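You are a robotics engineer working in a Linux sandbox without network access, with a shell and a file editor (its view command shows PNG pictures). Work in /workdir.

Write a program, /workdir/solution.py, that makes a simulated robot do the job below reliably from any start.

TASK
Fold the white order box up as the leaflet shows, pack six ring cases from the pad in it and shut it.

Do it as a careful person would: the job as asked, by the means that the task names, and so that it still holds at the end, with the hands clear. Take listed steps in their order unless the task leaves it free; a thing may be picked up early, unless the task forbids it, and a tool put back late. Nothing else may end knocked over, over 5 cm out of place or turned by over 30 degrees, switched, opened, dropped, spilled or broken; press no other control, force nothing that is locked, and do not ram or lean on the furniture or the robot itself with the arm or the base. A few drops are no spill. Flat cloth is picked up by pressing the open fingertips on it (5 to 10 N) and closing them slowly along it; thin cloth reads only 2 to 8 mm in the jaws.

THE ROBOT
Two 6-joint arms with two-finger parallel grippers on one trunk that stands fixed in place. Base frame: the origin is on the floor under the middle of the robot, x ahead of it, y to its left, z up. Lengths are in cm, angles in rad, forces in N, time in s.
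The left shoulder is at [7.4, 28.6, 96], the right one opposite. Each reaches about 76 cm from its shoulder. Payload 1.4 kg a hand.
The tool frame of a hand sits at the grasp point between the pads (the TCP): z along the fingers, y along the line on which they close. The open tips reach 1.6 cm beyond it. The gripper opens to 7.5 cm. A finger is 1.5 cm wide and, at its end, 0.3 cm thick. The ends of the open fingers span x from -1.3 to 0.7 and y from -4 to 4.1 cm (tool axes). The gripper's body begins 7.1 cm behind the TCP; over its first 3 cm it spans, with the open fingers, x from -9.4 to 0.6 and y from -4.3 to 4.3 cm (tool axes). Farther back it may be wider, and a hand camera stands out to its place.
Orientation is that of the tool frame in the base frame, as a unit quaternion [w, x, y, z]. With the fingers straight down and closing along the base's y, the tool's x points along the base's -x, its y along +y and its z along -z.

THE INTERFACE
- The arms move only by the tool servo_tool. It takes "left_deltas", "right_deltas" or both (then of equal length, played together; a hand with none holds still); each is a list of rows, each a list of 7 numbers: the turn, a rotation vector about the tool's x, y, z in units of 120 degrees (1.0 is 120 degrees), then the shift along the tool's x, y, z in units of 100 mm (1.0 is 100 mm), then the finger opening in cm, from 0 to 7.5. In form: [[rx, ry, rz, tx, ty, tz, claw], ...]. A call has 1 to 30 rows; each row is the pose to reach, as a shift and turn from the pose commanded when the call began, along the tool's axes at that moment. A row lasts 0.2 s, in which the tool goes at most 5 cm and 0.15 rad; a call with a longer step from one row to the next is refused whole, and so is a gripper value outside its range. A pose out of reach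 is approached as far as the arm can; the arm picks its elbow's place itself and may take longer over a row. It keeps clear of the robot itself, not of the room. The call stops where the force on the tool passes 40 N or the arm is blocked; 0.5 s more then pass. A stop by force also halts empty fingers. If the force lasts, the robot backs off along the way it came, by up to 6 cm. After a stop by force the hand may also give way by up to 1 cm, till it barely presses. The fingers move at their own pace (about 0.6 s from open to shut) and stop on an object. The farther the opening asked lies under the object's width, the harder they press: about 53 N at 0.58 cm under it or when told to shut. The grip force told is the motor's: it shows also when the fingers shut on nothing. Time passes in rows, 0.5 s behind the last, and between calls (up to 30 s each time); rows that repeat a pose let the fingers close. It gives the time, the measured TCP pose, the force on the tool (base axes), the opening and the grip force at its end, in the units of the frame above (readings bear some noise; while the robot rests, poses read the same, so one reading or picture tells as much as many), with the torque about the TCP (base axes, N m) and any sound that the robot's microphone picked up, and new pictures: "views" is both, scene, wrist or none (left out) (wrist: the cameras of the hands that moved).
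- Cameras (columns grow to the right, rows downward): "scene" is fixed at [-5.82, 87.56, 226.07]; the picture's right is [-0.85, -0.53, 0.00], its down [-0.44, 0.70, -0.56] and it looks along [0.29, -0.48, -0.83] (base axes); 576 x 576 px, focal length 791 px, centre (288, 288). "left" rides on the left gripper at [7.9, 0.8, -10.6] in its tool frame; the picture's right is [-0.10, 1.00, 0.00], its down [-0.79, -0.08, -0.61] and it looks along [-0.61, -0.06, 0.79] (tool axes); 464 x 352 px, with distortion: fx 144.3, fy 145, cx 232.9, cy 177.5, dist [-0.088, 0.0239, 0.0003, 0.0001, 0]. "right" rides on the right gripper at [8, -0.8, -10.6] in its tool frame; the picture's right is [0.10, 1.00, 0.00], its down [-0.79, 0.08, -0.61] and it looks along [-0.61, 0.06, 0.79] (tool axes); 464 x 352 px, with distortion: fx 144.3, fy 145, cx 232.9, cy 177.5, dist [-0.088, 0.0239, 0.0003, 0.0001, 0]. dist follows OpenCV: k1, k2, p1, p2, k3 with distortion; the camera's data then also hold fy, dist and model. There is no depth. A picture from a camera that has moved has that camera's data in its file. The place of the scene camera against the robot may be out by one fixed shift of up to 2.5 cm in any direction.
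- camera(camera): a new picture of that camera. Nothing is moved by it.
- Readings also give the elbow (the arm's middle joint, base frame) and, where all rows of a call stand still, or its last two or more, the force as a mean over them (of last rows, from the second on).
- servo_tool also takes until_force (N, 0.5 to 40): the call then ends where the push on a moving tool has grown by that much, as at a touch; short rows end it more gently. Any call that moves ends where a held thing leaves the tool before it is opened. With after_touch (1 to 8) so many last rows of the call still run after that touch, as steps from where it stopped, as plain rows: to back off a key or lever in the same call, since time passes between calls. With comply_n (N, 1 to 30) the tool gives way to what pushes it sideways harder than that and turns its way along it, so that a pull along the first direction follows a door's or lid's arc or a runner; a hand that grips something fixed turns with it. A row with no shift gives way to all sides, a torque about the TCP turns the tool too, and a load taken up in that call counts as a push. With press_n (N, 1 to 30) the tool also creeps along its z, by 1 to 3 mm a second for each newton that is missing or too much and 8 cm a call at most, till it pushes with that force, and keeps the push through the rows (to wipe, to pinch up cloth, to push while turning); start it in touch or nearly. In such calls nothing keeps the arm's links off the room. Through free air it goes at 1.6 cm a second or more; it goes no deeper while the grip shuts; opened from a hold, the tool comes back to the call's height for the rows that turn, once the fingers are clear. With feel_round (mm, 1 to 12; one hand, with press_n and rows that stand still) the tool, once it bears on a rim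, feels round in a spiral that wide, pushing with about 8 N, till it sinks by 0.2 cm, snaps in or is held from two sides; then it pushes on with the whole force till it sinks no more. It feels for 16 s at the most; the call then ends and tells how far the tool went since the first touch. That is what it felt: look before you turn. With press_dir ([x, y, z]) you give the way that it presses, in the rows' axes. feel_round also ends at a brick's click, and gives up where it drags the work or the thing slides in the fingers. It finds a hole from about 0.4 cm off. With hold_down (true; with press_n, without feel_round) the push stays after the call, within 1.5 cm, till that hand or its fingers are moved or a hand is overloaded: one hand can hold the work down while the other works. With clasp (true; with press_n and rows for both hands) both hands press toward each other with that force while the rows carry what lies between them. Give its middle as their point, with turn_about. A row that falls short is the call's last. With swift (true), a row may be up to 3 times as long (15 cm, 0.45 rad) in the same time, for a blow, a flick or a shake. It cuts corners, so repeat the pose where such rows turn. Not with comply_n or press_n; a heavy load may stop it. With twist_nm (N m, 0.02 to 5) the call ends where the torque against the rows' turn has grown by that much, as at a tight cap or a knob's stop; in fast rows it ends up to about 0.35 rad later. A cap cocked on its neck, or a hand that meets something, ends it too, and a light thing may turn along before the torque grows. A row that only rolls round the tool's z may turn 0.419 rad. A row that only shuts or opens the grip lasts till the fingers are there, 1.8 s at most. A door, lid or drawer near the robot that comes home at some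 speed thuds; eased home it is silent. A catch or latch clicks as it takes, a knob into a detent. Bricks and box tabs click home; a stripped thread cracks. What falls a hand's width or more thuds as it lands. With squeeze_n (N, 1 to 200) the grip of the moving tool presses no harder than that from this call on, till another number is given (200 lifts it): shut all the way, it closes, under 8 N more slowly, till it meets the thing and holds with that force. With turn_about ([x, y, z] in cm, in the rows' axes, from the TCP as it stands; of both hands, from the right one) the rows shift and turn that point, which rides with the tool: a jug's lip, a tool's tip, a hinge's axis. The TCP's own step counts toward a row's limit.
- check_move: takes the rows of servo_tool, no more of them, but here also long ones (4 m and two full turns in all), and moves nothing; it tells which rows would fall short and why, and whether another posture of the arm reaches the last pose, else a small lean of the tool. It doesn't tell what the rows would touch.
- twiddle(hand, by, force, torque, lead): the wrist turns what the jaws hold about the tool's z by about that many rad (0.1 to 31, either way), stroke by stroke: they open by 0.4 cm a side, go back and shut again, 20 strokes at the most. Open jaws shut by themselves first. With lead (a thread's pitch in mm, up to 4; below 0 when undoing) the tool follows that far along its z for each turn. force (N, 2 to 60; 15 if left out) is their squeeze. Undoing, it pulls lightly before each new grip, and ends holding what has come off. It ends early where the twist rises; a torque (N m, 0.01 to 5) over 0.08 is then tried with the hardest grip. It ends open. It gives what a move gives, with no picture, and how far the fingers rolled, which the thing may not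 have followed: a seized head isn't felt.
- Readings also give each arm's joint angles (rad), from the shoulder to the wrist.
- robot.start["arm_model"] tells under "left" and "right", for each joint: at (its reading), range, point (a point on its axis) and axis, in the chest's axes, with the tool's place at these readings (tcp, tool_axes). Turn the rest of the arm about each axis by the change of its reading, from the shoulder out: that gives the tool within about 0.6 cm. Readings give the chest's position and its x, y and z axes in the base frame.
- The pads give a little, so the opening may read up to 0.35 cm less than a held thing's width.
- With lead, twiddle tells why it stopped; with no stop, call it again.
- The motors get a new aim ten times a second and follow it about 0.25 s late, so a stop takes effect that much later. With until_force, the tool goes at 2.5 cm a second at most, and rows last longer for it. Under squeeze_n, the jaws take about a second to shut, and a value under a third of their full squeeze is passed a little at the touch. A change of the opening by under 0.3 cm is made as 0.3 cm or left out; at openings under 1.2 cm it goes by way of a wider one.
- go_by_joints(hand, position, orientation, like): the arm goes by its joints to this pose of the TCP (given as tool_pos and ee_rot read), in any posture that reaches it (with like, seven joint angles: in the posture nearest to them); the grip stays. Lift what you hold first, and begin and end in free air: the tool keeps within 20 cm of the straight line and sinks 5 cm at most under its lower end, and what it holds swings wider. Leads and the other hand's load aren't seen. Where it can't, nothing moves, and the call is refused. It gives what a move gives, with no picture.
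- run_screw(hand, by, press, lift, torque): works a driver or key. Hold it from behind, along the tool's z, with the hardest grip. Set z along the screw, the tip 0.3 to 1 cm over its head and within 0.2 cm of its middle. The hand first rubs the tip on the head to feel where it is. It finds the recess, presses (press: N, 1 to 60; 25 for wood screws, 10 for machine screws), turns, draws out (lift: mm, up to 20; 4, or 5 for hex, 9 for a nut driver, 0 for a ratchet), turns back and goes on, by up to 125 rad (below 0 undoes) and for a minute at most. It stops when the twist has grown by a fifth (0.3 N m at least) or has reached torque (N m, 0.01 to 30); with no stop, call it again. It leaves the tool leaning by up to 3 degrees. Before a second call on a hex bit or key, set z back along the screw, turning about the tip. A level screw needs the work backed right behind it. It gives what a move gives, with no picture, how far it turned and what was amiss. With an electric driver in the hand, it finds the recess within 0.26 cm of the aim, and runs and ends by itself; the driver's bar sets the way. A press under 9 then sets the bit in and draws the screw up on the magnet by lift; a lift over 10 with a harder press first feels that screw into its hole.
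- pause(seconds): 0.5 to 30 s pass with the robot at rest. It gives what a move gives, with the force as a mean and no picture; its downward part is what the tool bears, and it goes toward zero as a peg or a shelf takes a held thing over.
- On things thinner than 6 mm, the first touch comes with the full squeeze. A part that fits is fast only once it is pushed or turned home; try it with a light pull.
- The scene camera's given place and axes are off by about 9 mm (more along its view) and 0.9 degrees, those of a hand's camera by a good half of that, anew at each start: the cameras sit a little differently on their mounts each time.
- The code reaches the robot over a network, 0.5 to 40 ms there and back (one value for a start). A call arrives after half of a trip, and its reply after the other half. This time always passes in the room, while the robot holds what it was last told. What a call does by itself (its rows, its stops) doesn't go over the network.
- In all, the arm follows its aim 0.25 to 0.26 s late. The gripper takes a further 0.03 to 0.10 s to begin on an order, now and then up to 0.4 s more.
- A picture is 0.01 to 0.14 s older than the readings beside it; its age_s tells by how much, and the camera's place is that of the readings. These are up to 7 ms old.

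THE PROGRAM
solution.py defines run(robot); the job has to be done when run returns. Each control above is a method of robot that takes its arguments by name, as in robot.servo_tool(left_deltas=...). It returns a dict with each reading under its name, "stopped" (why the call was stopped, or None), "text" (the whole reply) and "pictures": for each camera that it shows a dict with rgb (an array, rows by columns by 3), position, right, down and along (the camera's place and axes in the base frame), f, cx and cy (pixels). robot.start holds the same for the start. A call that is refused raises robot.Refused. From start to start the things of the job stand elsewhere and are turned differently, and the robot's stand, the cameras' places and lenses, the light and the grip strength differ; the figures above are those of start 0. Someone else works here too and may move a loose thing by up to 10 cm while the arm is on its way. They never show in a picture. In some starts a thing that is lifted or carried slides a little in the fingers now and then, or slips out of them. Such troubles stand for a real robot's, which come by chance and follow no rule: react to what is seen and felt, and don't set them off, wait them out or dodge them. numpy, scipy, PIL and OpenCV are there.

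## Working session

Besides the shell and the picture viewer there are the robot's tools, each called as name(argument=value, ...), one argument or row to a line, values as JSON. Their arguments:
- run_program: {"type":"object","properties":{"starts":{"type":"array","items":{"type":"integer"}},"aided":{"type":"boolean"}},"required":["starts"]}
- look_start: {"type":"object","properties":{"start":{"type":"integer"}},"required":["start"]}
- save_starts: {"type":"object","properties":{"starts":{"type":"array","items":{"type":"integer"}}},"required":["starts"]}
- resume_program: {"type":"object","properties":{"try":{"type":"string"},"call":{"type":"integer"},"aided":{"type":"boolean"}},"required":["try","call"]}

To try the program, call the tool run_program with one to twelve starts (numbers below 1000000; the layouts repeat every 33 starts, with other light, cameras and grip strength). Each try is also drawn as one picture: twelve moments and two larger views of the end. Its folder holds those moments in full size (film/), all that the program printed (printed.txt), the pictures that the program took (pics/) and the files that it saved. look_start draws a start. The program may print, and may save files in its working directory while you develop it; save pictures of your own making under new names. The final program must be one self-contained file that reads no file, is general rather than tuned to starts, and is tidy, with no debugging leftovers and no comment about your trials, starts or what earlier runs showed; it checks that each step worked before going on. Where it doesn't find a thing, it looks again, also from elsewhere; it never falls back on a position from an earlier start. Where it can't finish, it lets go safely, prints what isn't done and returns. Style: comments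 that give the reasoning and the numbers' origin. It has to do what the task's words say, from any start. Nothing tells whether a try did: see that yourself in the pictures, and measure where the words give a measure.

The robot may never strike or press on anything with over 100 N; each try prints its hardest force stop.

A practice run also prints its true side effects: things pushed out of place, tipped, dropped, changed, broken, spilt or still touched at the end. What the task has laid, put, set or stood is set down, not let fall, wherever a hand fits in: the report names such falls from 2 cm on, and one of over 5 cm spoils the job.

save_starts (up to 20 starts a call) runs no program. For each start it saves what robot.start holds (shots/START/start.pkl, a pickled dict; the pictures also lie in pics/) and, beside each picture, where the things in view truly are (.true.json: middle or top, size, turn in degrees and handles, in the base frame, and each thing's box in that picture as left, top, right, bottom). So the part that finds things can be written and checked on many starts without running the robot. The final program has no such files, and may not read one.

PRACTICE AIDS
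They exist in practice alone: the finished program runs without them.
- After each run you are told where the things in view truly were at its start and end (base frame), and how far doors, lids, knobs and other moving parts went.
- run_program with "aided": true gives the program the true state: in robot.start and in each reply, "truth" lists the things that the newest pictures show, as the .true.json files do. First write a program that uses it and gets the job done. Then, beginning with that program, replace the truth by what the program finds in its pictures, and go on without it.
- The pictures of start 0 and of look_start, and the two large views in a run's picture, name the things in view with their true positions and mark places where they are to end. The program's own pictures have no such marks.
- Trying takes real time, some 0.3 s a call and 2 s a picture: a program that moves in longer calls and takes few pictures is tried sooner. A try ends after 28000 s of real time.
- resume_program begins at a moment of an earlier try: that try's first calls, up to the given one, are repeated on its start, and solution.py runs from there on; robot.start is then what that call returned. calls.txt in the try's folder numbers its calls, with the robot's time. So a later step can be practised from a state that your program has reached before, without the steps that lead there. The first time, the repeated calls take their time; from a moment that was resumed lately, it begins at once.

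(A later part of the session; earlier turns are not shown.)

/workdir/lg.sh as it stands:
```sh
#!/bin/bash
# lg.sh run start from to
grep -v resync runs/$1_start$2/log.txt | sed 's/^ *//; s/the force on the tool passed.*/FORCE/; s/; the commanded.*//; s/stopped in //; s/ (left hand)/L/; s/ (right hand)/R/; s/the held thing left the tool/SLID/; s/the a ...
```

```bash
cd /workdir && cat exp45.py exp47.py
```

```text
def lift2(rig, box, name, dtilt=0.0, du=0.0, press=21, step=1):
    c = best_crease(rig, box, name, Crease.pinching, 20)
    edge = c.width * cos(c.angle)
    wide, tight, top = edge + 1.2, edge - 0.5, c.most_lean(Crease.pinching, 50)
    log('lift2', name, dtilt, du, press, 'crease', c.along, c.flip, c.slant, 'top', top, 'q', c.pose(0, 0.3, 0, 4)[:6].round(2))
    def astride(z, gap, share=0.0):
        tilt = 2.5 + dtilt - np.degrees(np.arcsin(CARD / gap))
        return c.pose(du + edge + 0.9 - (wide - gap) / 2, z, tilt, gap, OUTER, share * press, 0.3, 3 * (share > 0))
    def go(tag, *way):
        ok = _move(rig, c.arm, *way); T = TRUE['box']
        log('   ', tag, np.round(c.now(), 2), 'w %.2f g %.0f' % (c.arm.width, c.arm.grip), 'F', c.arm.force.round(), 'true %.1f' % T.angles[name], 'lid %.1f bw %.1f' % (T.angles['lid'], T.angles['back wall']), 'mv', box.local(T.at(0, 0))[:2].round(2), 'tilt %.0f' % TRUE.get('tilt', 0), '' if ok else 'STOP')
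        return ok
    rig.travel(c.arm, c.hover())
    go('down', *[astride(z, wide) for z in (2.5, 1.5, 1.5, 0.7, 0.1)])
    go('press', *[astride(0, wide, share) for share in (0.35, 0.7, 1, 1)])
    go('pinch', *[astride(0, tight, 1)] * 3)
    u, _, tilt = c.now()
    hold = edge - c.arm.width
    def raised(angle, gap, force):
        return c.pose(u + hold * (cos(angle) - 1) - CARD / 2 * sin(angle), hold * sin(angle) + CARD / 2 * (1 + cos(angle)), angle + tilt, gap, press=force)
    way = [raised(a, tight, press) for a in [*np.arange(1, top, 7), *[top] * 4]]
    for i in range(0, len(way), 2): go('tip', *way[i:i + 2])
    go('off', raised(top, tight + 1, press / 3), c.pose(u - 0.5, 1.2, top / 2, OPEN))
    rig.fly(c.arm, c.pose(-1.5, 2.5, 0, OPEN), c.hover())
    return TRUE['box'].angles[name]


def run(robot):
    job = Job(Rig(Spy(robot))); load_state(job, '098_start98', 478)
    log('offsets', np.degrees(job.left.offsets).round(1), job.left.shift.round(2))
    for dtilt in (0, -2, 2):
        job.seen = False; job.look()
        if lift2(job.rig, job.box, 'lid flap', dtilt) > 12: break


def lift2(rig, box, name, dtilt=0.0, du=0.0, press=21, step=1):
    c = best_crease(rig, box, name, Crease.pinching, 20)
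    edge = c.width * cos(c.angle)
    wide, tight, top = edge + 1.2, edge - 0.5, c.most_lean(Crease.pinching, 50)
    log('lift2', name, dtilt, du, press, 'crease', c.along, c.flip, c.slant, 'top', top, 'q', c.pose(0, 0.3, 0, 4)[:6].round(2))
    def astride(z, gap, share=0.0):
        tilt = 2.5 + dtilt - np.degrees(np.arcsin(CARD / gap))
        return c.pose(du + edge + 0.9 - (wide - gap) / 2, z, tilt, gap, OUTER, share * press, 0.3, 3 * (share > 0))
    def go(tag, *way):
        ok = _move(rig, c.arm, *way); T = TRUE['box']
        log('   ', tag, np.round(c.now(), 2), 'w %.2f g %.0f' % (c.arm.width, c.arm.grip), 'F', c.arm.force.round(), 'true %.1f' % T.angles[name], 'lid %.1f bw %.1f' % (T.angles['lid'], T.angles['back wall']), 'mv', box.local(T.at(0, 0))[:2].round(2), 'tilt %.0f' % TRUE.get('tilt', 0), '' if ok else 'STOP')
        return ok
    rig.travel(c.arm, c.hover())
    go('pinch', *[astride(z, wide) for z in (2.5, 1.5, 1.5, 0.7, 0.1)], *[astride(0, wide, share) for share in (0.35, 0.7, 1, 1)], *[astride(0, tight, 1)] * 3)
    if c.arm.grip < 11:
        u, z, tilt = c.now(); tight -= 0.3
        go('more', *[c.pose(u, CARD, tilt + 3, gap, press=press) for gap in (tight + 0.3, tight + 0.3, tight, tight)])
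    u, _, tilt = c.now()
    hold = edge - c.arm.width
    def raised(angle, gap, force):
        return c.pose(u + hold * (cos(angle) - 1) - CARD / 2 * sin(angle), hold * sin(angle) + CARD / 2 * (1 + cos(angle)), angle + tilt, gap, press=force)
    way = [raised(a, tight, press) for a in [*np.arange(1, top, 7), *[top] * 4]]
    go('tip', *way)
    go('off', raised(top, tight + 1, press / 3), c.pose(u - 0.5, 1.2, top / 2, OPEN))
    rig.fly(c.arm, c.pose(-1.5, 2.5, 0, OPEN), c.hover())
    return TRUE['box'].angles[name]


def run(robot):
    job = Job(Rig(Spy(robot)))
    best = None
    with open('/workdir/runs/098_start98/states.pkl', 'rb') as f:
        while True:
            try: n, state = pickle.load(f)
            except EOFError: break
            if n <= 478: best = state
    for a, v in zip(job.rig.arms, best['arms']): a.offsets, a.shift, a.mount, a.sent = v
    job.rig.edge, job.pad, job.farthest, job.home, job.box = best['edge'], best['pad'], best['far'], best['home'], Box(*best['box'])
    job.loose = best['loose']; job.locked = True; L = job.left
    log('box', job.box.x, job.box.y, job.box.yaw, 'q-sent', np.degrees(L.q - L.sent[:6]).round(2))
    lift2(job.rig, job.box, 'lid flap', 0)
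```

```bash
cd /workdir && ls runs/103_start151 | head -20; sed -n '688,712p' runs/103_start151/calls.txt | cut -c1-200; echo; ./lg.sh 103 159 1 200 | grep -n "raise_front" | head -3
```

```text
calls.txt
film
film.png
kept.pkl
log.txt
pics
printed.txt
solution.py
states.pkl
688 985.7 s camera
689 989.2 s servo_tool
690 989.2 s check_move
691 989.2 s check_move
692 992.2 s servo_tool
693 995.3 s servo_tool
694 996.1 s servo_tool
695 1002.6 s servo_tool
696 1008.6 s servo_tool
697 1011.1 s servo_tool
698 1016.5 s servo_tool
699 1017.6 s servo_tool
700 1018.8 s servo_tool
701 1019.9 s servo_tool
702 1021.0 s servo_tool
703 1022.2 s servo_tool
704 1024.1 s servo_tool
705 1025.2 s servo_tool
706 1027.6 s servo_tool
707 1028.9 s servo_tool
708 1031.3 s servo_tool
709 1033.2 s servo_tool
710 1035.1 s servo_tool
711 1035.3 s check_move
712 1035.3 s check_move

78:#515/736s raise_front
83:#548/787s raise_front
85:#567/818s raise_front
```

```bash
cd /workdir && cat src/f_tray.py
```

```text
# ---------------------------------------------------------------------------------------------- tray

# Points on the four edges of the wedge that the shut fingers form, from TIP in tool axes.
WEDGE = np.array([[x, y * (0.3 + 0.27 * h), -h] for h in np.arange(0, 5, 0.1) for x in (0.8, -0.6 - 1.1 * h)
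                  for y in (1, -1)])


def hand_axes(box, over_x, over_y, plate):
    """Fingers down, the body leaning over toward the box's +X and +Y, the broad side toward the azimuth `plate`."""
    along = -box.axes @ [np.tan(np.radians(over_x)), np.tan(np.radians(over_y)), 1]
    return tool_axes(along, np.cross(box.axes @ [cos(plate), sin(plate), 0], along))


def touch_from_behind(box, name, spot, R):
    """Where the shut fingers' end is when they touch a panel's outside at `spot` or at its rim.

    Also gives the place of the touch, in the flat blank, and the panel's normal.
    """
    face, t = box.panel_poses()[name]
    wedge = WEDGE @ R.T @ face + [*spot, 0]
    touching = max(wedge[within(PANELS[name][3], wedge)], key=lambda p: p[2])
    return face @ [*spot, -touching[2]] + t, touching, face[:, 2]


@contextmanager
def holding_floor(rig, arm, box, off_middle=5, press=22):
    """The shut fingers press the floor panel on the table: the right hand's at its front, the left's at its back."""
    s = -arm.side
    spot = box.at(-1, off_middle * s, CARD)

    def way(R):
        # The robot calls an arm blocked when it is some 11 cm short of its aim, so a soft posture presses less.
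        give = np.linalg.norm(arm.forward(arm.aim(spot, R, 0, -UP))[0] - arm.forward(arm.aim(spot, R, 0))[0])
        return ([arm.aim(spot + z * UP, R, 0) for z in (10, 6, 3, 1.5, 0.8, 0.3)] +
                [arm.aim(spot, R, 0, -f * UP) for f in np.linspace(0, min(press, 9.3 / give), 6)])

    rig.park(rig.left if arm is rig.right else rig.right)
    options = product((20, 30, 40), (-5, -15, -25, -35), (0, -40))
    down = need(rig.first_clear(arm, (way(hand_axes(box, x, y * s, plate * s)) for y, x, plate in options)), 'the floor panel')
    rig.travel(arm, down[0])
    rig.move(arm, *down[1:]) or rig.move(arm, *down[5:-2])       # the joints' friction may trip the force stop
    try:
        yield
    finally:
        rig.fly(arm, *down[-3::-2], down[0])


def fold_ear(rig, box, name):
    """Push an ear round with the shut fingertips, far past square since it springs back.

    The hand leans out past the ear's end, to push low and far from the crease. A push on the top edge would
    bend the side wall in past upright, and the ear's lower corner would jam on the floor.
    """
    arm, top = (rig.left, 165) if name in BACK_EARS else (rig.right, 150)
    side, _, _, outline = PANELS[name]
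    start, standing, signs = box.angles[name], box.angles[side], np.sign(outline[0])
    spot = signs * [SIDE_X + 1.8, EAR_Y + 3.6]
    angles = np.r_[np.arange(start - 20, top, 8), [top] * 10, np.linspace(top, 0.6 * top - 15, 6)]
    sides = standing + np.interp(angles, np.array([0, 20, 90, 150]) + start / 4, [0, 8, 4, -6])

    def way(R):
        tips, pushes = [], []
        for angle, upright in zip(angles, sides):
            tip, touching, normal = touch_from_behind(box.folded({name: angle, side: upright}), name, spot, R)
            moment = np.interp(angle - start, [-1, 0, 20, 150 - start], [0, 2, 6, 10])
            tips += [tip]
            pushes += [normal * moment / max(2.5, abs(touching[1]) - EAR_Y)]
        return ([arm.aim(tips[0] * [1, 1, 0] + (TABLE + z) * UP, R, 0) for z in (10, 6)] +
                [arm.aim(tip, R, 0, push) for tip, push in zip(tips, pushes)] +
                [arm.aim(tips[-1] * [1, 1, 0] + (TABLE + z) * UP, R, 0) for z in (6, 10)])

    s = signs[1]
    options = (product((-30, -40, -20, -50), (40, 30), (35, 60)) if signs[0] > 0 else
               product((0, 10, -10), (40, 30, 20), (60, 90, 45)))
    ways = (way(hand_axes(box, x, y * s, plate * s)) for x, y, plate in options)
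    first, *rest = need(rig.first_clear(arm, ways), f'the {name}')
    rig.travel(arm, first)
    rig.move(arm, *rest) or rig.rise(arm)
    box.angles[name] = 0.565 * top


def fold_ears(rig, box, names):
    with holding_floor(rig, rig.right if names[0] in BACK_EARS else rig.left, box):
        for name in names:
            fold_ear(rig, box, name)


def front_way(rig, box, poses, places):
    """Waypoints at the front wall, for the first of the right hand's places and slants that has them all in reach."""
    for along, slant in places:
        c = Crease(rig.right, box, 'front wall', -1, along, slant)
        if rig.clear(c.arm, poses(c)):
            return c, poses(c)
    raise OutOfReach('the front wall is out of reach')


def bent_of(box):
    """The angle between the front wall and the inner wall. The strip between them is too narrow to tell its own."""
    return box.angles['wall top'] + box.angles['inner wall']


def raise_front(rig, box):
    """Lift the free edge of the front strip on the outer pad and carry it up to the ears."""
    def poses(c):
        L = c.width
        deeper = np.clip(0.08 * (bent_of(box) - 20), 0, 2.2)      # the more the strip is bent, the nearer is its edge

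        def at(u, z, press=0.0, inward=0.0):
            return c.pose(u, z, -35, 4, OUTER, press, None, inward)

        way = [at(L + 1.5, z) for z in (10, 5, 2.5, 1.2, 0.5, 0.3)] + [at(u, 0.3) for u in (L + 0.5, L - 0.5)]
        way += [at(r * cos(a), 0.3 + r * sin(a), -2 * cos(a), 1.5 + 1.5 * sin(a))
                for a, r in zip(np.linspace(0, 105 + 4 * deeper, 16), np.linspace(L - 1.2 - deeper, 8 - deeper / 2, 16))]
        return way + [way[-1]] * 8 + [at(u, z) for u, z in ((0, 8), (2, 8), (4, 8), (6, 8), (8, 12))]

    with holding_floor(rig, rig.left, box):
        c, way = front_way(rig, box, poses, ((along, slant) for slant in range(0, 45, 5) for along in (0, -3)))
        rig.travel(c.arm, way[0])
        rig.move(c.arm, *way[1:]) or rig.rise(c.arm)
    box.angles['front wall'] = 49


def roll_poses(c):
    """Turn the inner wall over and down with the inner fingertip and pinch it to the front wall.

    The fingertip has to stay on the wall's face: were the wall's end to get onto the pad, it would jam there.
    """
    bent = bent_of(c.box)
    if bent < 62:                               # the fingertip first pushes the whole strip upright
        def touch(front, inner, off=0.3):
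            heading = front + inner
            return (5.6 * cos(front) + 3.3 * cos(heading) + off * sin(heading),
                    5.6 * sin(front) + 3.3 * sin(heading) - off * cos(heading) + CARD / 2)

        u, z = touch(c.angle, bent, 2.5)
        steps = [(u + 0.5, 11, -40, 5, 0, 0), (u + 0.5, max(z, 6), -40, 5, 0, 0)]
        steps += [(*touch(c.angle + share * (86 - c.angle), bent + 12 * share), -40, 5, 0, 3 * share)
                  for share in np.linspace(0, 1, 5)]
        steps += [(-1.8, 8.3, -40, 6, 1, 3), (-2.4, 8, -38, 6, 2, 2.5), (-3, 7.5, -33, 5.6, 3, 2), (-3.3, 6.8, -26, 5, 4.5, 1),
                  (-3.3, 5.8, -18, 4.6, 5.5, 0), (-3.1, 4.8, -10, 4, 6, 0), (-2.8, 3.8, -4, 3.5, 7, 0)]
    else:                                       # it is bent over already, so the outer finger raises the front wall
        steps = [(u, z, -40, gap, 0, inward) for u, z, gap, inward in
                 ((-1.1, 13.3, OPEN, 0), (-1.1, 8.4, OPEN, 0), (-3.3, 8.5, OPEN, 2), (-5.4, 8.7, OPEN, 4), (-5.4, 9.2, OPEN, 4),
                  (-4.4, 8.3, 6.1, 4), (-3.3, 7.4, 4.7, 4))]
        steps += [(-3.3, 6.6, -33, 4.3, 2, 3), (-3.3, 5.8, -22, 3.9, 4, 3), (-3.1, 4.8, -10, 3.5, 6, 2), (-2.8, 3.8, -4, 3.2, 7, 1)]
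    steps += [(-2.6, 2.4, 0, 3.1, 9, 0)] * 3
    return ([c.pose(u, z, lean, gap, press=press, inward=inward) for u, z, lean, gap, press, inward in steps] +
            [c.pose(0.3, 2, 0, gap, OUTER, press) for gap, press in
             ((2.6, 11), (2.2, 12), (1.8, 12), (1.8, 12), (1.8, 4), (1, 2), (1, 2))])


def press_tabs(rig, c):
    """Press on the pinched wall's top until its tabs click into the floor, which takes about 20 N."""
    arm, box = rig.left, c.box
    Y = FRONT_Y - c.now()[0] - 0.3              # the ridge is next to the pinching hand's inner finger

    def way(X, over_y):
        spot, R = box.at(X, Y, 5.4), hand_axes(box, 10, over_y, 60)
        return ([arm.aim(spot + z * UP, R, 0) for z in (4, 2, 1, 0.3)] +
                [arm.aim(spot, R, 0, -f * UP) for f in (4, 10, 16, 21, 25, 28)])

    aside = arm.aim(box.at(6, 3, 11), hand_axes(box, 5, 15, 60), 0)
    rig.fly(arm, aside)
    down = need(rig.first_clear(arm, (way(X, over_y) for over_y in (0, 10, 20) for X in (5, 7, 8.5, 3))), 'the wall top')
    rig.fly(arm, down[0])
    rig.move(arm, *down[1:], *down[-1:] * 5)
    report('rolled', rig, c)
    rig.fly(arm, *down[-3::-2], down[0], aside)


def lock_front(rig, box):
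    """Roll the front strip over the ears and press it home. The right hand slants to leave the left one room."""
    clicks = rig.clicks
    with holding_floor(rig, rig.left, box):
        c, way = front_way(rig, box, roll_poses, ((-7, 20), (-5, 20), (-4, 25), (-3, 30), (-3, 20)))
        rig.travel(c.arm, way[0])
        rig.move(c.arm, *np.repeat(way[1:], 3, 0))      # in a hurry the jaws would shut before the soft arm is down
    report('rolled', rig, c)
    try:
        if c.arm.width < 1.6:
            press_tabs(rig, c)
    finally:
        rig.fly(c.arm, *[c.pose(u, z, lean, gap, OUTER) for u, z, lean, gap in
                         ((0.5, 2.5, 0, 2), (1, 3, 0, 3.5), (2, 5, -10, 6), (3.5, 9, -20, OPEN), (5, 13, -20, OPEN))])
    box.angles |= LOCKED if rig.clicks > clicks else {'front wall': 52, 'wall top': 20, 'inner wall': 72}
```

```bash
cd /workdir && ./lg.sh 103 159 1 140 170
```

```text
survey [9, 8] 2 [1. 2. 2. 1. 1. 1. 2. 1. 1. 3. 4. 0. 1. 3. 7. 1. 1.] 2.05 edge 33.0
pad [[40.5, -12.800000190734863], [58.20000076293945, -29.399999618530273], [68.4000015258789, -18.600000381469727], [50.599998474121094, -1.899999976158142]]
DONE finding the things #104/105s
place 49.37 23.77 -17.6 -> 44.0 19.91 16
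#114/110s see 0.72/439 at 49.5 23.6 -18 err 0.6 0.4 -0.6 ls=0 rs=1 iw=1
#114/110s carry
#116/114s lift right side
#116/114s lift left side
pinched [0.4 0.1 1.4] w 4.5 g 17 true 3
#131/136s see 0.71/446 at 50.2 23.4 -17 err 0.6 0.3 -0.1 ls=15 rs=1 iw=1
place 50.17 23.41 -17.07 -> 44.0 19.91 16
#135/140s carry
#148/162s see 0.69/398 at 43.7 19.8 17 err 0.7 0.4 -0.2 ls=47 rs=2? iw=2?
#153/165s overbend left side
pressed 49 (5, 22, -1) [-3.2  0.8 50.2] w 1.2 f 14 true 142 mv [-0.  -0.6]
#168/193s see 0.73/432 at 44.0 19.7 17 err 0.4 0.3 -0.2 ls=83 rs=2? iw=2? lfe=-1 lbe=-0
#171/196s overbend left side
pressed 49 (5, 22, -1) [-3.1  0.8 50.2] w 1.2 f 14 true 143 mv [-0.1 -0.6]
#187/225s see 0.73/434 at 44.3 19.7 17 err 0.4 0.5 -0.3 ls=85 rs=2? iw=2? lfe=-0 lbe=-1
#187/225s lift right side
pinched [-0.2  0.   0.9] w 4.4 g 16 true 4
#201/245s see 0.75/461 at 44.3 19.6 16 err 0.4 0.4 -0.1 ls=85 rs=23? iw=2 lfe=-0 lbe=-1 rfe=-0? rbe=-2?
#204/249s overbend right side
pressed 54 (5, 0, 1) [-3.8  0.4 54.3] w 1.1 f 13 true 146 mv [-0.8  0. ]
#220/280s see 0.73/461 at 44.4 19.6 16 err 0.5 0.3 -0.4 ls=84 rs=84? iw=2 lfe=-0 lbe=-0 rfe=-7? rbe=-3?
#223/284s overbend right side
pressed 54 (5, 0, 1) [-3.8  0.5 54.5] w 1.1 f 14 true 147 mv [-0.5  0. ]
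#238/314s see 0.73/461 at 44.4 19.6 15 err 0.5 0.3 0.4 ls=84 rs=87? iw=2 lfe=-0 lbe=-0 rfe=-9? rbe=-8?
DONE raising the sides #238/314s
#238/314s lift inner wall
pinched [-0.2  0.1  0.4] w 4.3 g 18 true 4
#252/333s see 0.72/461 at 44.3 19.9 16 err 0.4 0.3 -0.4 ls=84 rs=86 iw=20? lfe=-0 lbe=-0 rfe=-11? rbe=-7(-11)
STOP row 11R: BLOCKED
#258/345s fold_ear left back ear
#263/358s fold_ear right back ear
#280/383s see 0.70/456 at 44.5 20.0 16 err 0.6 0.4 -0.3 ls=67 rs=70? iw=21 lfe=0 lbe=97 rfe=-9? rbe=96?
#283/389s fold_ear left front ear
#287/402s fold_ear right front ear
cannot fold_ears the right front ear is out of reach None
place 44.48 19.98 15.65 -> 42.5 20.58 0
#304/417s see 0.68/494 at 44.4 19.9 16 err 0.6 0.3 -0.4 ls=74 rs=69? iw=21 lfe=93 lbe=97 rfe=-9? rbe=96?
#304/417s carry
#319/438s see 0.71/487 at 42.9 20.6 -0 err 0.6 0.4 -0.0 ls=84 rs=70 iw=21? lfe=94 lbe=95 rfe=-10? rbe=96
#327/446s fold_ear right front ear
STOP row 16R: BLOCKED
#345/475s see 0.70/518 at 42.7 20.4 -1 err 0.5 0.4 0.2 ls=84 rs=82 iw=17 lfe=94 lbe=97 rfe=7 rbe=95?
#353/481s see 0.70/537 at 42.6 20.5 -1 err 0.4 0.5 0.3 ls=84 rs=84 iw=17 lfe=93 lbe=97 rfe=7 rbe=95?
#353/481s see 0.70/1055 at 42.6 20.4 -1 err 0.4 0.4 0.2 ls=84 rs=83 iw=17 lfe=94 lbe=97 rfe=7 rbe=95?
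#356/488s fold_ear right front ear
STOP row 16R: BLOCKED
#374/516s see 0.69/530 at 42.5 20.4 -1 err 0.4 0.5 0.1 ls=84 rs=82 iw=17? lfe=93 lbe=97 rfe=11? rbe=95
#382/521s see 0.70/513 at 42.6 20.4 -1 err 0.5 0.5 -0.1 ls=84 rs=81 iw=17 lfe=93 lbe=98 rfe=10 rbe=95?
#382/521s see 0.70/1043 at 42.6 20.4 -1 err 0.5 0.5 -0.0 ls=84 rs=82 iw=17 lfe=93 lbe=97 rfe=11 rbe=95?
#385/529s fold_ear right front ear
#401/554s see 0.69/540 at 42.5 20.4 -1 err 0.4 0.5 -0.0 ls=84 rs=82 iw=17? lfe=93 lbe=97 rfe=12? rbe=95
#409/560s see 0.71/511 at 42.6 20.4 -1 err 0.5 0.5 -0.1 ls=83 rs=81 iw=17 lfe=93 lbe=98 rfe=10 rbe=95?
#409/560s see 0.70/1051 at 42.6 20.4 -1 err 0.5 0.5 -0.1 ls=84 rs=82 iw=17 lfe=93 lbe=97 rfe=12 rbe=96?
#412/567s fold_ear right front ear
#427/591s see 0.70/532 at 42.5 20.4 -1 err 0.5 0.5 -0.2 ls=84 rs=49? iw=16? lfe=93 lbe=97 rfe=70? rbe=96
DONE turning the ears in #427/591s
#427/591s stand left side
#430/603s stand right side
#441/623s see 0.70/494 at 43.0 20.5 -1 err 0.5 0.5 -0.4 ls=84 rs=62? lfe=93 rfe=69 lbe=98 rbe=96? fw=0 wt=-1 iw=16
#441/623s stand right side
#452/640s see 0.70/497 at 42.9 20.9 -2 err 0.5 0.5 -0.0 ls=84 rs=65? lfe=93 rfe=69 lbe=98 rbe=96? fw=0 wt=3 iw=13
#452/640s stand right side
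#463/658s see 0.71/502 at 42.9 21.2 -3 err 0.6 0.5 -0.6 ls=84 rs=65? lfe=93 rfe=70 lbe=98 rbe=96? fw=-0 wt=1 iw=15
#463/658s stand right side
#474/675s see 0.70/554 at 42.8 21.6 -3 err 0.5 0.6 -0.3 ls=84 rs=65? lfe=93 rfe=70 lbe=97 rbe=95? fw=-0 wt=3(0) iw=13
#474/675s stand right side
#486/694s see 0.70/557 at 42.8 21.9 -4 err 0.5 0.6 0.4 ls=84 rs=65? lfe=93 rfe=70 lbe=97 rbe=96? fw=-0 wt=3(0) iw=13
#486/694s stand right side
STOP row 16L: SLID
#501/715s see 0.71/560 at 42.7 22.2 -4 err 0.5 0.6 -0.5 ls=84 rs=65? lfe=93 rfe=69 lbe=97 rbe=96? fw=-0 wt=2 iw=15
#501/715s stand right side
STOP row 16L: SLID
#515/736s see 0.71/556 at 42.6 22.4 -5 err 0.4 0.5 0.1 ls=84 rs=65? lfe=93 rfe=69 lbe=97 rbe=96? fw=-0 wt=3(0) iw=13
#515/736s raise_front
#534/766s see 0.69/467 at 42.7 22.4 -5 err 0.5 0.5 0.0 ls=84 rs=61? lfe=93 rfe=70? lbe=97 rbe=96 fw=29 wt=7(-1) iw=8(17)
#534/766s stand right side
STOP row 16L: SLID
#548/787s see 0.68/463 at 42.5 22.6 -5 err 0.5 0.5 -0.2 ls=84 rs=66? lfe=92 rfe=70? lbe=96 rbe=96 fw=31 wt=-2 iw=16
#548/787s raise_front
#567/818s see 0.69/467 at 42.6 22.9 -5 err 0.5 0.5 -0.2 ls=83 rs=61? lfe=92 rfe=70? lbe=96 rbe=96 fw=24 wt=3(-1) iw=17(22)
#567/818s raise_front
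#585/847s see 0.69/467 at 42.5 22.9 -5 err 0.4 0.5 -0.1 ls=84 rs=60? lfe=93 rfe=70? lbe=96 rbe=96 fw=25 wt=2(-1) iw=18(22)
#585/847s stand right side
#597/867s see 0.70/557 at 42.4 23.0 -6 err 0.4 0.4 -0.5 ls=84 rs=66? lfe=93 rfe=69 lbe=96 rbe=95? fw=22 wt=10(-1) iw=11(22)
#597/867s raise_front
#615/897s see 0.68/474 at 42.5 23.1 -5 err 0.5 0.5 -0.5 ls=83 rs=61? lfe=93 rfe=70? lbe=96 rbe=95 fw=26 wt=2(-2) iw=17(21)
#615/897s raise_front
#633/926s see 0.69/468 at 42.5 23.0 -6 err 0.5 0.4 -0.5 ls=83 rs=59? lfe=92 rfe=70? lbe=96 rbe=96 fw=23 wt=6(-1) iw=14?
#633/926s raise_front
#651/955s see 0.69/468 at 42.5 23.1 -6 err 0.5 0.5 -0.5 ls=83 rs=59? lfe=93 rfe=70? lbe=96 rbe=96 fw=23 wt=5(-1) iw=16?
#651/955s raise_front
SETBACK the front wall does not lock None
#672/988s see 0.69/471 at 42.5 23.2 -5 err 0.5 0.6 -0.4 ls=83 rs=59? lfe=92 rfe=69? lbe=96 rbe=96 fw=25 wt=6(-1) iw=11(22)
#672/988s stand left side
#675/999s stand right side
#686/1018s see 0.69/470 at 42.2 23.3 -6 err 0.5 0.4 0.2 ls=85 rs=66? lfe=92 rfe=69? lbe=96 rbe=96 fw=25 wt=-1 iw=20
#686/1018s stand right side
#698/1038s see 0.69/468 at 42.0 23.6 -6 err 0.5 0.5 -0.2 ls=84 rs=66? lfe=92 rfe=67? lbe=96 rbe=96 fw=24 wt=-0 iw=20
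#698/1038s stand right side
#709/1061s see 0.69/485 at 42.0 23.7 -7 err 0.5 0.5 0.3 ls=84 rs=67? lfe=92 rfe=68? lbe=96 rbe=95 fw=24 wt=2(-1) iw=18(22)
#709/1061s stand right side
#720/1084s see 0.69/481 at 42.0 23.9 -8 err 0.5 0.5 -0.5 ls=84 rs=66? lfe=92 rfe=69? lbe=96 rbe=95 fw=24 wt=-2 iw=22
#720/1084s stand right side
#732/1110s see 0.69/481 at 42.0 24.0 -8 err 0.5 0.5 0.1 ls=84 rs=66? lfe=92 rfe=68? lbe=96 rbe=95 fw=24 wt=3(-1) iw=17(22)
#732/1110s stand right side
#743/1130s see 0.69/486 at 42.0 24.1 -8 err 0.5 0.4 -0.4 ls=84 rs=66? lfe=92 rfe=70? lbe=96 rbe=95 fw=23 wt=2(-1) iw=18(22)
#743/1130s raise_front
#762/1160s see 0.69/483 at 42.0 24.2 -8 err 0.5 0.5 -0.5 ls=84 rs=62? lfe=92 rfe=70? lbe=96 rbe=95 fw=26 wt=0 iw=19(22)
#762/1160s stand right side
#773/1180s see 0.69/480 at 41.9 24.4 -9 err 0.5 0.5 0.2 ls=84 rs=67? lfe=92 rfe=70? lbe=96 rbe=95 fw=24 wt=-0 iw=20
#773/1180s raise_front
#791/1210s see 0.69/481 at 41.9 24.4 -9 err 0.5 0.5 0.2 ls=83 rs=61? lfe=92 rfe=70? lbe=96 rbe=95 fw=25 wt=2(-1) iw=18(23)
#791/1210s stand right side
#802/1229s see 0.69/479 at 41.8 24.5 -9 err 0.6 0.5 -0.2 ls=84 rs=66? lfe=92 rfe=70? lbe=96 rbe=95 fw=25 wt=2(-1) iw=19(23)
#802/1229s raise_front
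#821/1260s see 0.70/485 at 41.8 24.5 -9 err 0.6 0.5 -0.2 ls=83 rs=63? lfe=92 rfe=69? lbe=96 rbe=95 fw=22 wt=-0 iw=28
#821/1260s raise_front
#839/1289s see 0.69/485 at 41.8 24.6 -9 err 0.6 0.6 0.0 ls=83 rs=62? lfe=92 rfe=69? lbe=97 rbe=95 fw=18 wt=0 iw=30(32)
#839/1289s raise_front
#857/1319s see 0.69/483 at 41.8 24.5 -9 err 0.6 0.5 -0.1 ls=83 rs=61? lfe=92 rfe=70? lbe=96 rbe=95 fw=18 wt=2(-1) iw=29(32)
#857/1319s raise_front
#875/1349s see 0.69/480 at 41.8 24.5 -9 err 0.6 0.5 -0.1 ls=83 rs=61? lfe=92 rfe=69? lbe=96 rbe=95 fw=19 wt=-0 iw=28
#875/1349s raise_front
#893/1378s see 0.69/482 at 41.7 24.5 -9 err 0.5 0.5 -0.2 ls=83 rs=61? lfe=92 rfe=69? lbe=97 rbe=95 fw=18 wt=2(-1) iw=28(32)
#893/1378s raise_front
SETBACK the front wall does not lock None
#915/1412s see 0.69/484 at 41.8 24.6 -9 err 0.6 0.6 -0.2 ls=83 rs=60? lfe=92 rfe=69? lbe=96 rbe=95 fw=18 wt=0 iw=31
#915/1412s stand left side
#918/1424s stand right side
#930/1449s see 0.70/482 at 41.6 24.8 -9 err 0.5 0.5 -0.4 ls=84 rs=66? lfe=92 rfe=69? lbe=96 rbe=95 fw=16 wt=-1 iw=32
#930/1449s stand right side
STOP row 16L: SLID
#943/1468s see 0.70/520 at 41.6 24.9 -10 err 0.5 0.5 0.4 ls=84 rs=65? lfe=92 rfe=67 lbe=96 rbe=95? fw=17 wt=-9(-1) iw=40(33)
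#943/1468s stand right side
STOP row 16L: SLID
#957/1488s see 0.70/515 at 41.5 25.2 -10 err 0.6 0.5 -0.4 ls=84 rs=65? lfe=92 rfe=65 lbe=96 rbe=95? fw=15 wt=15(-1) iw=15(33)
```

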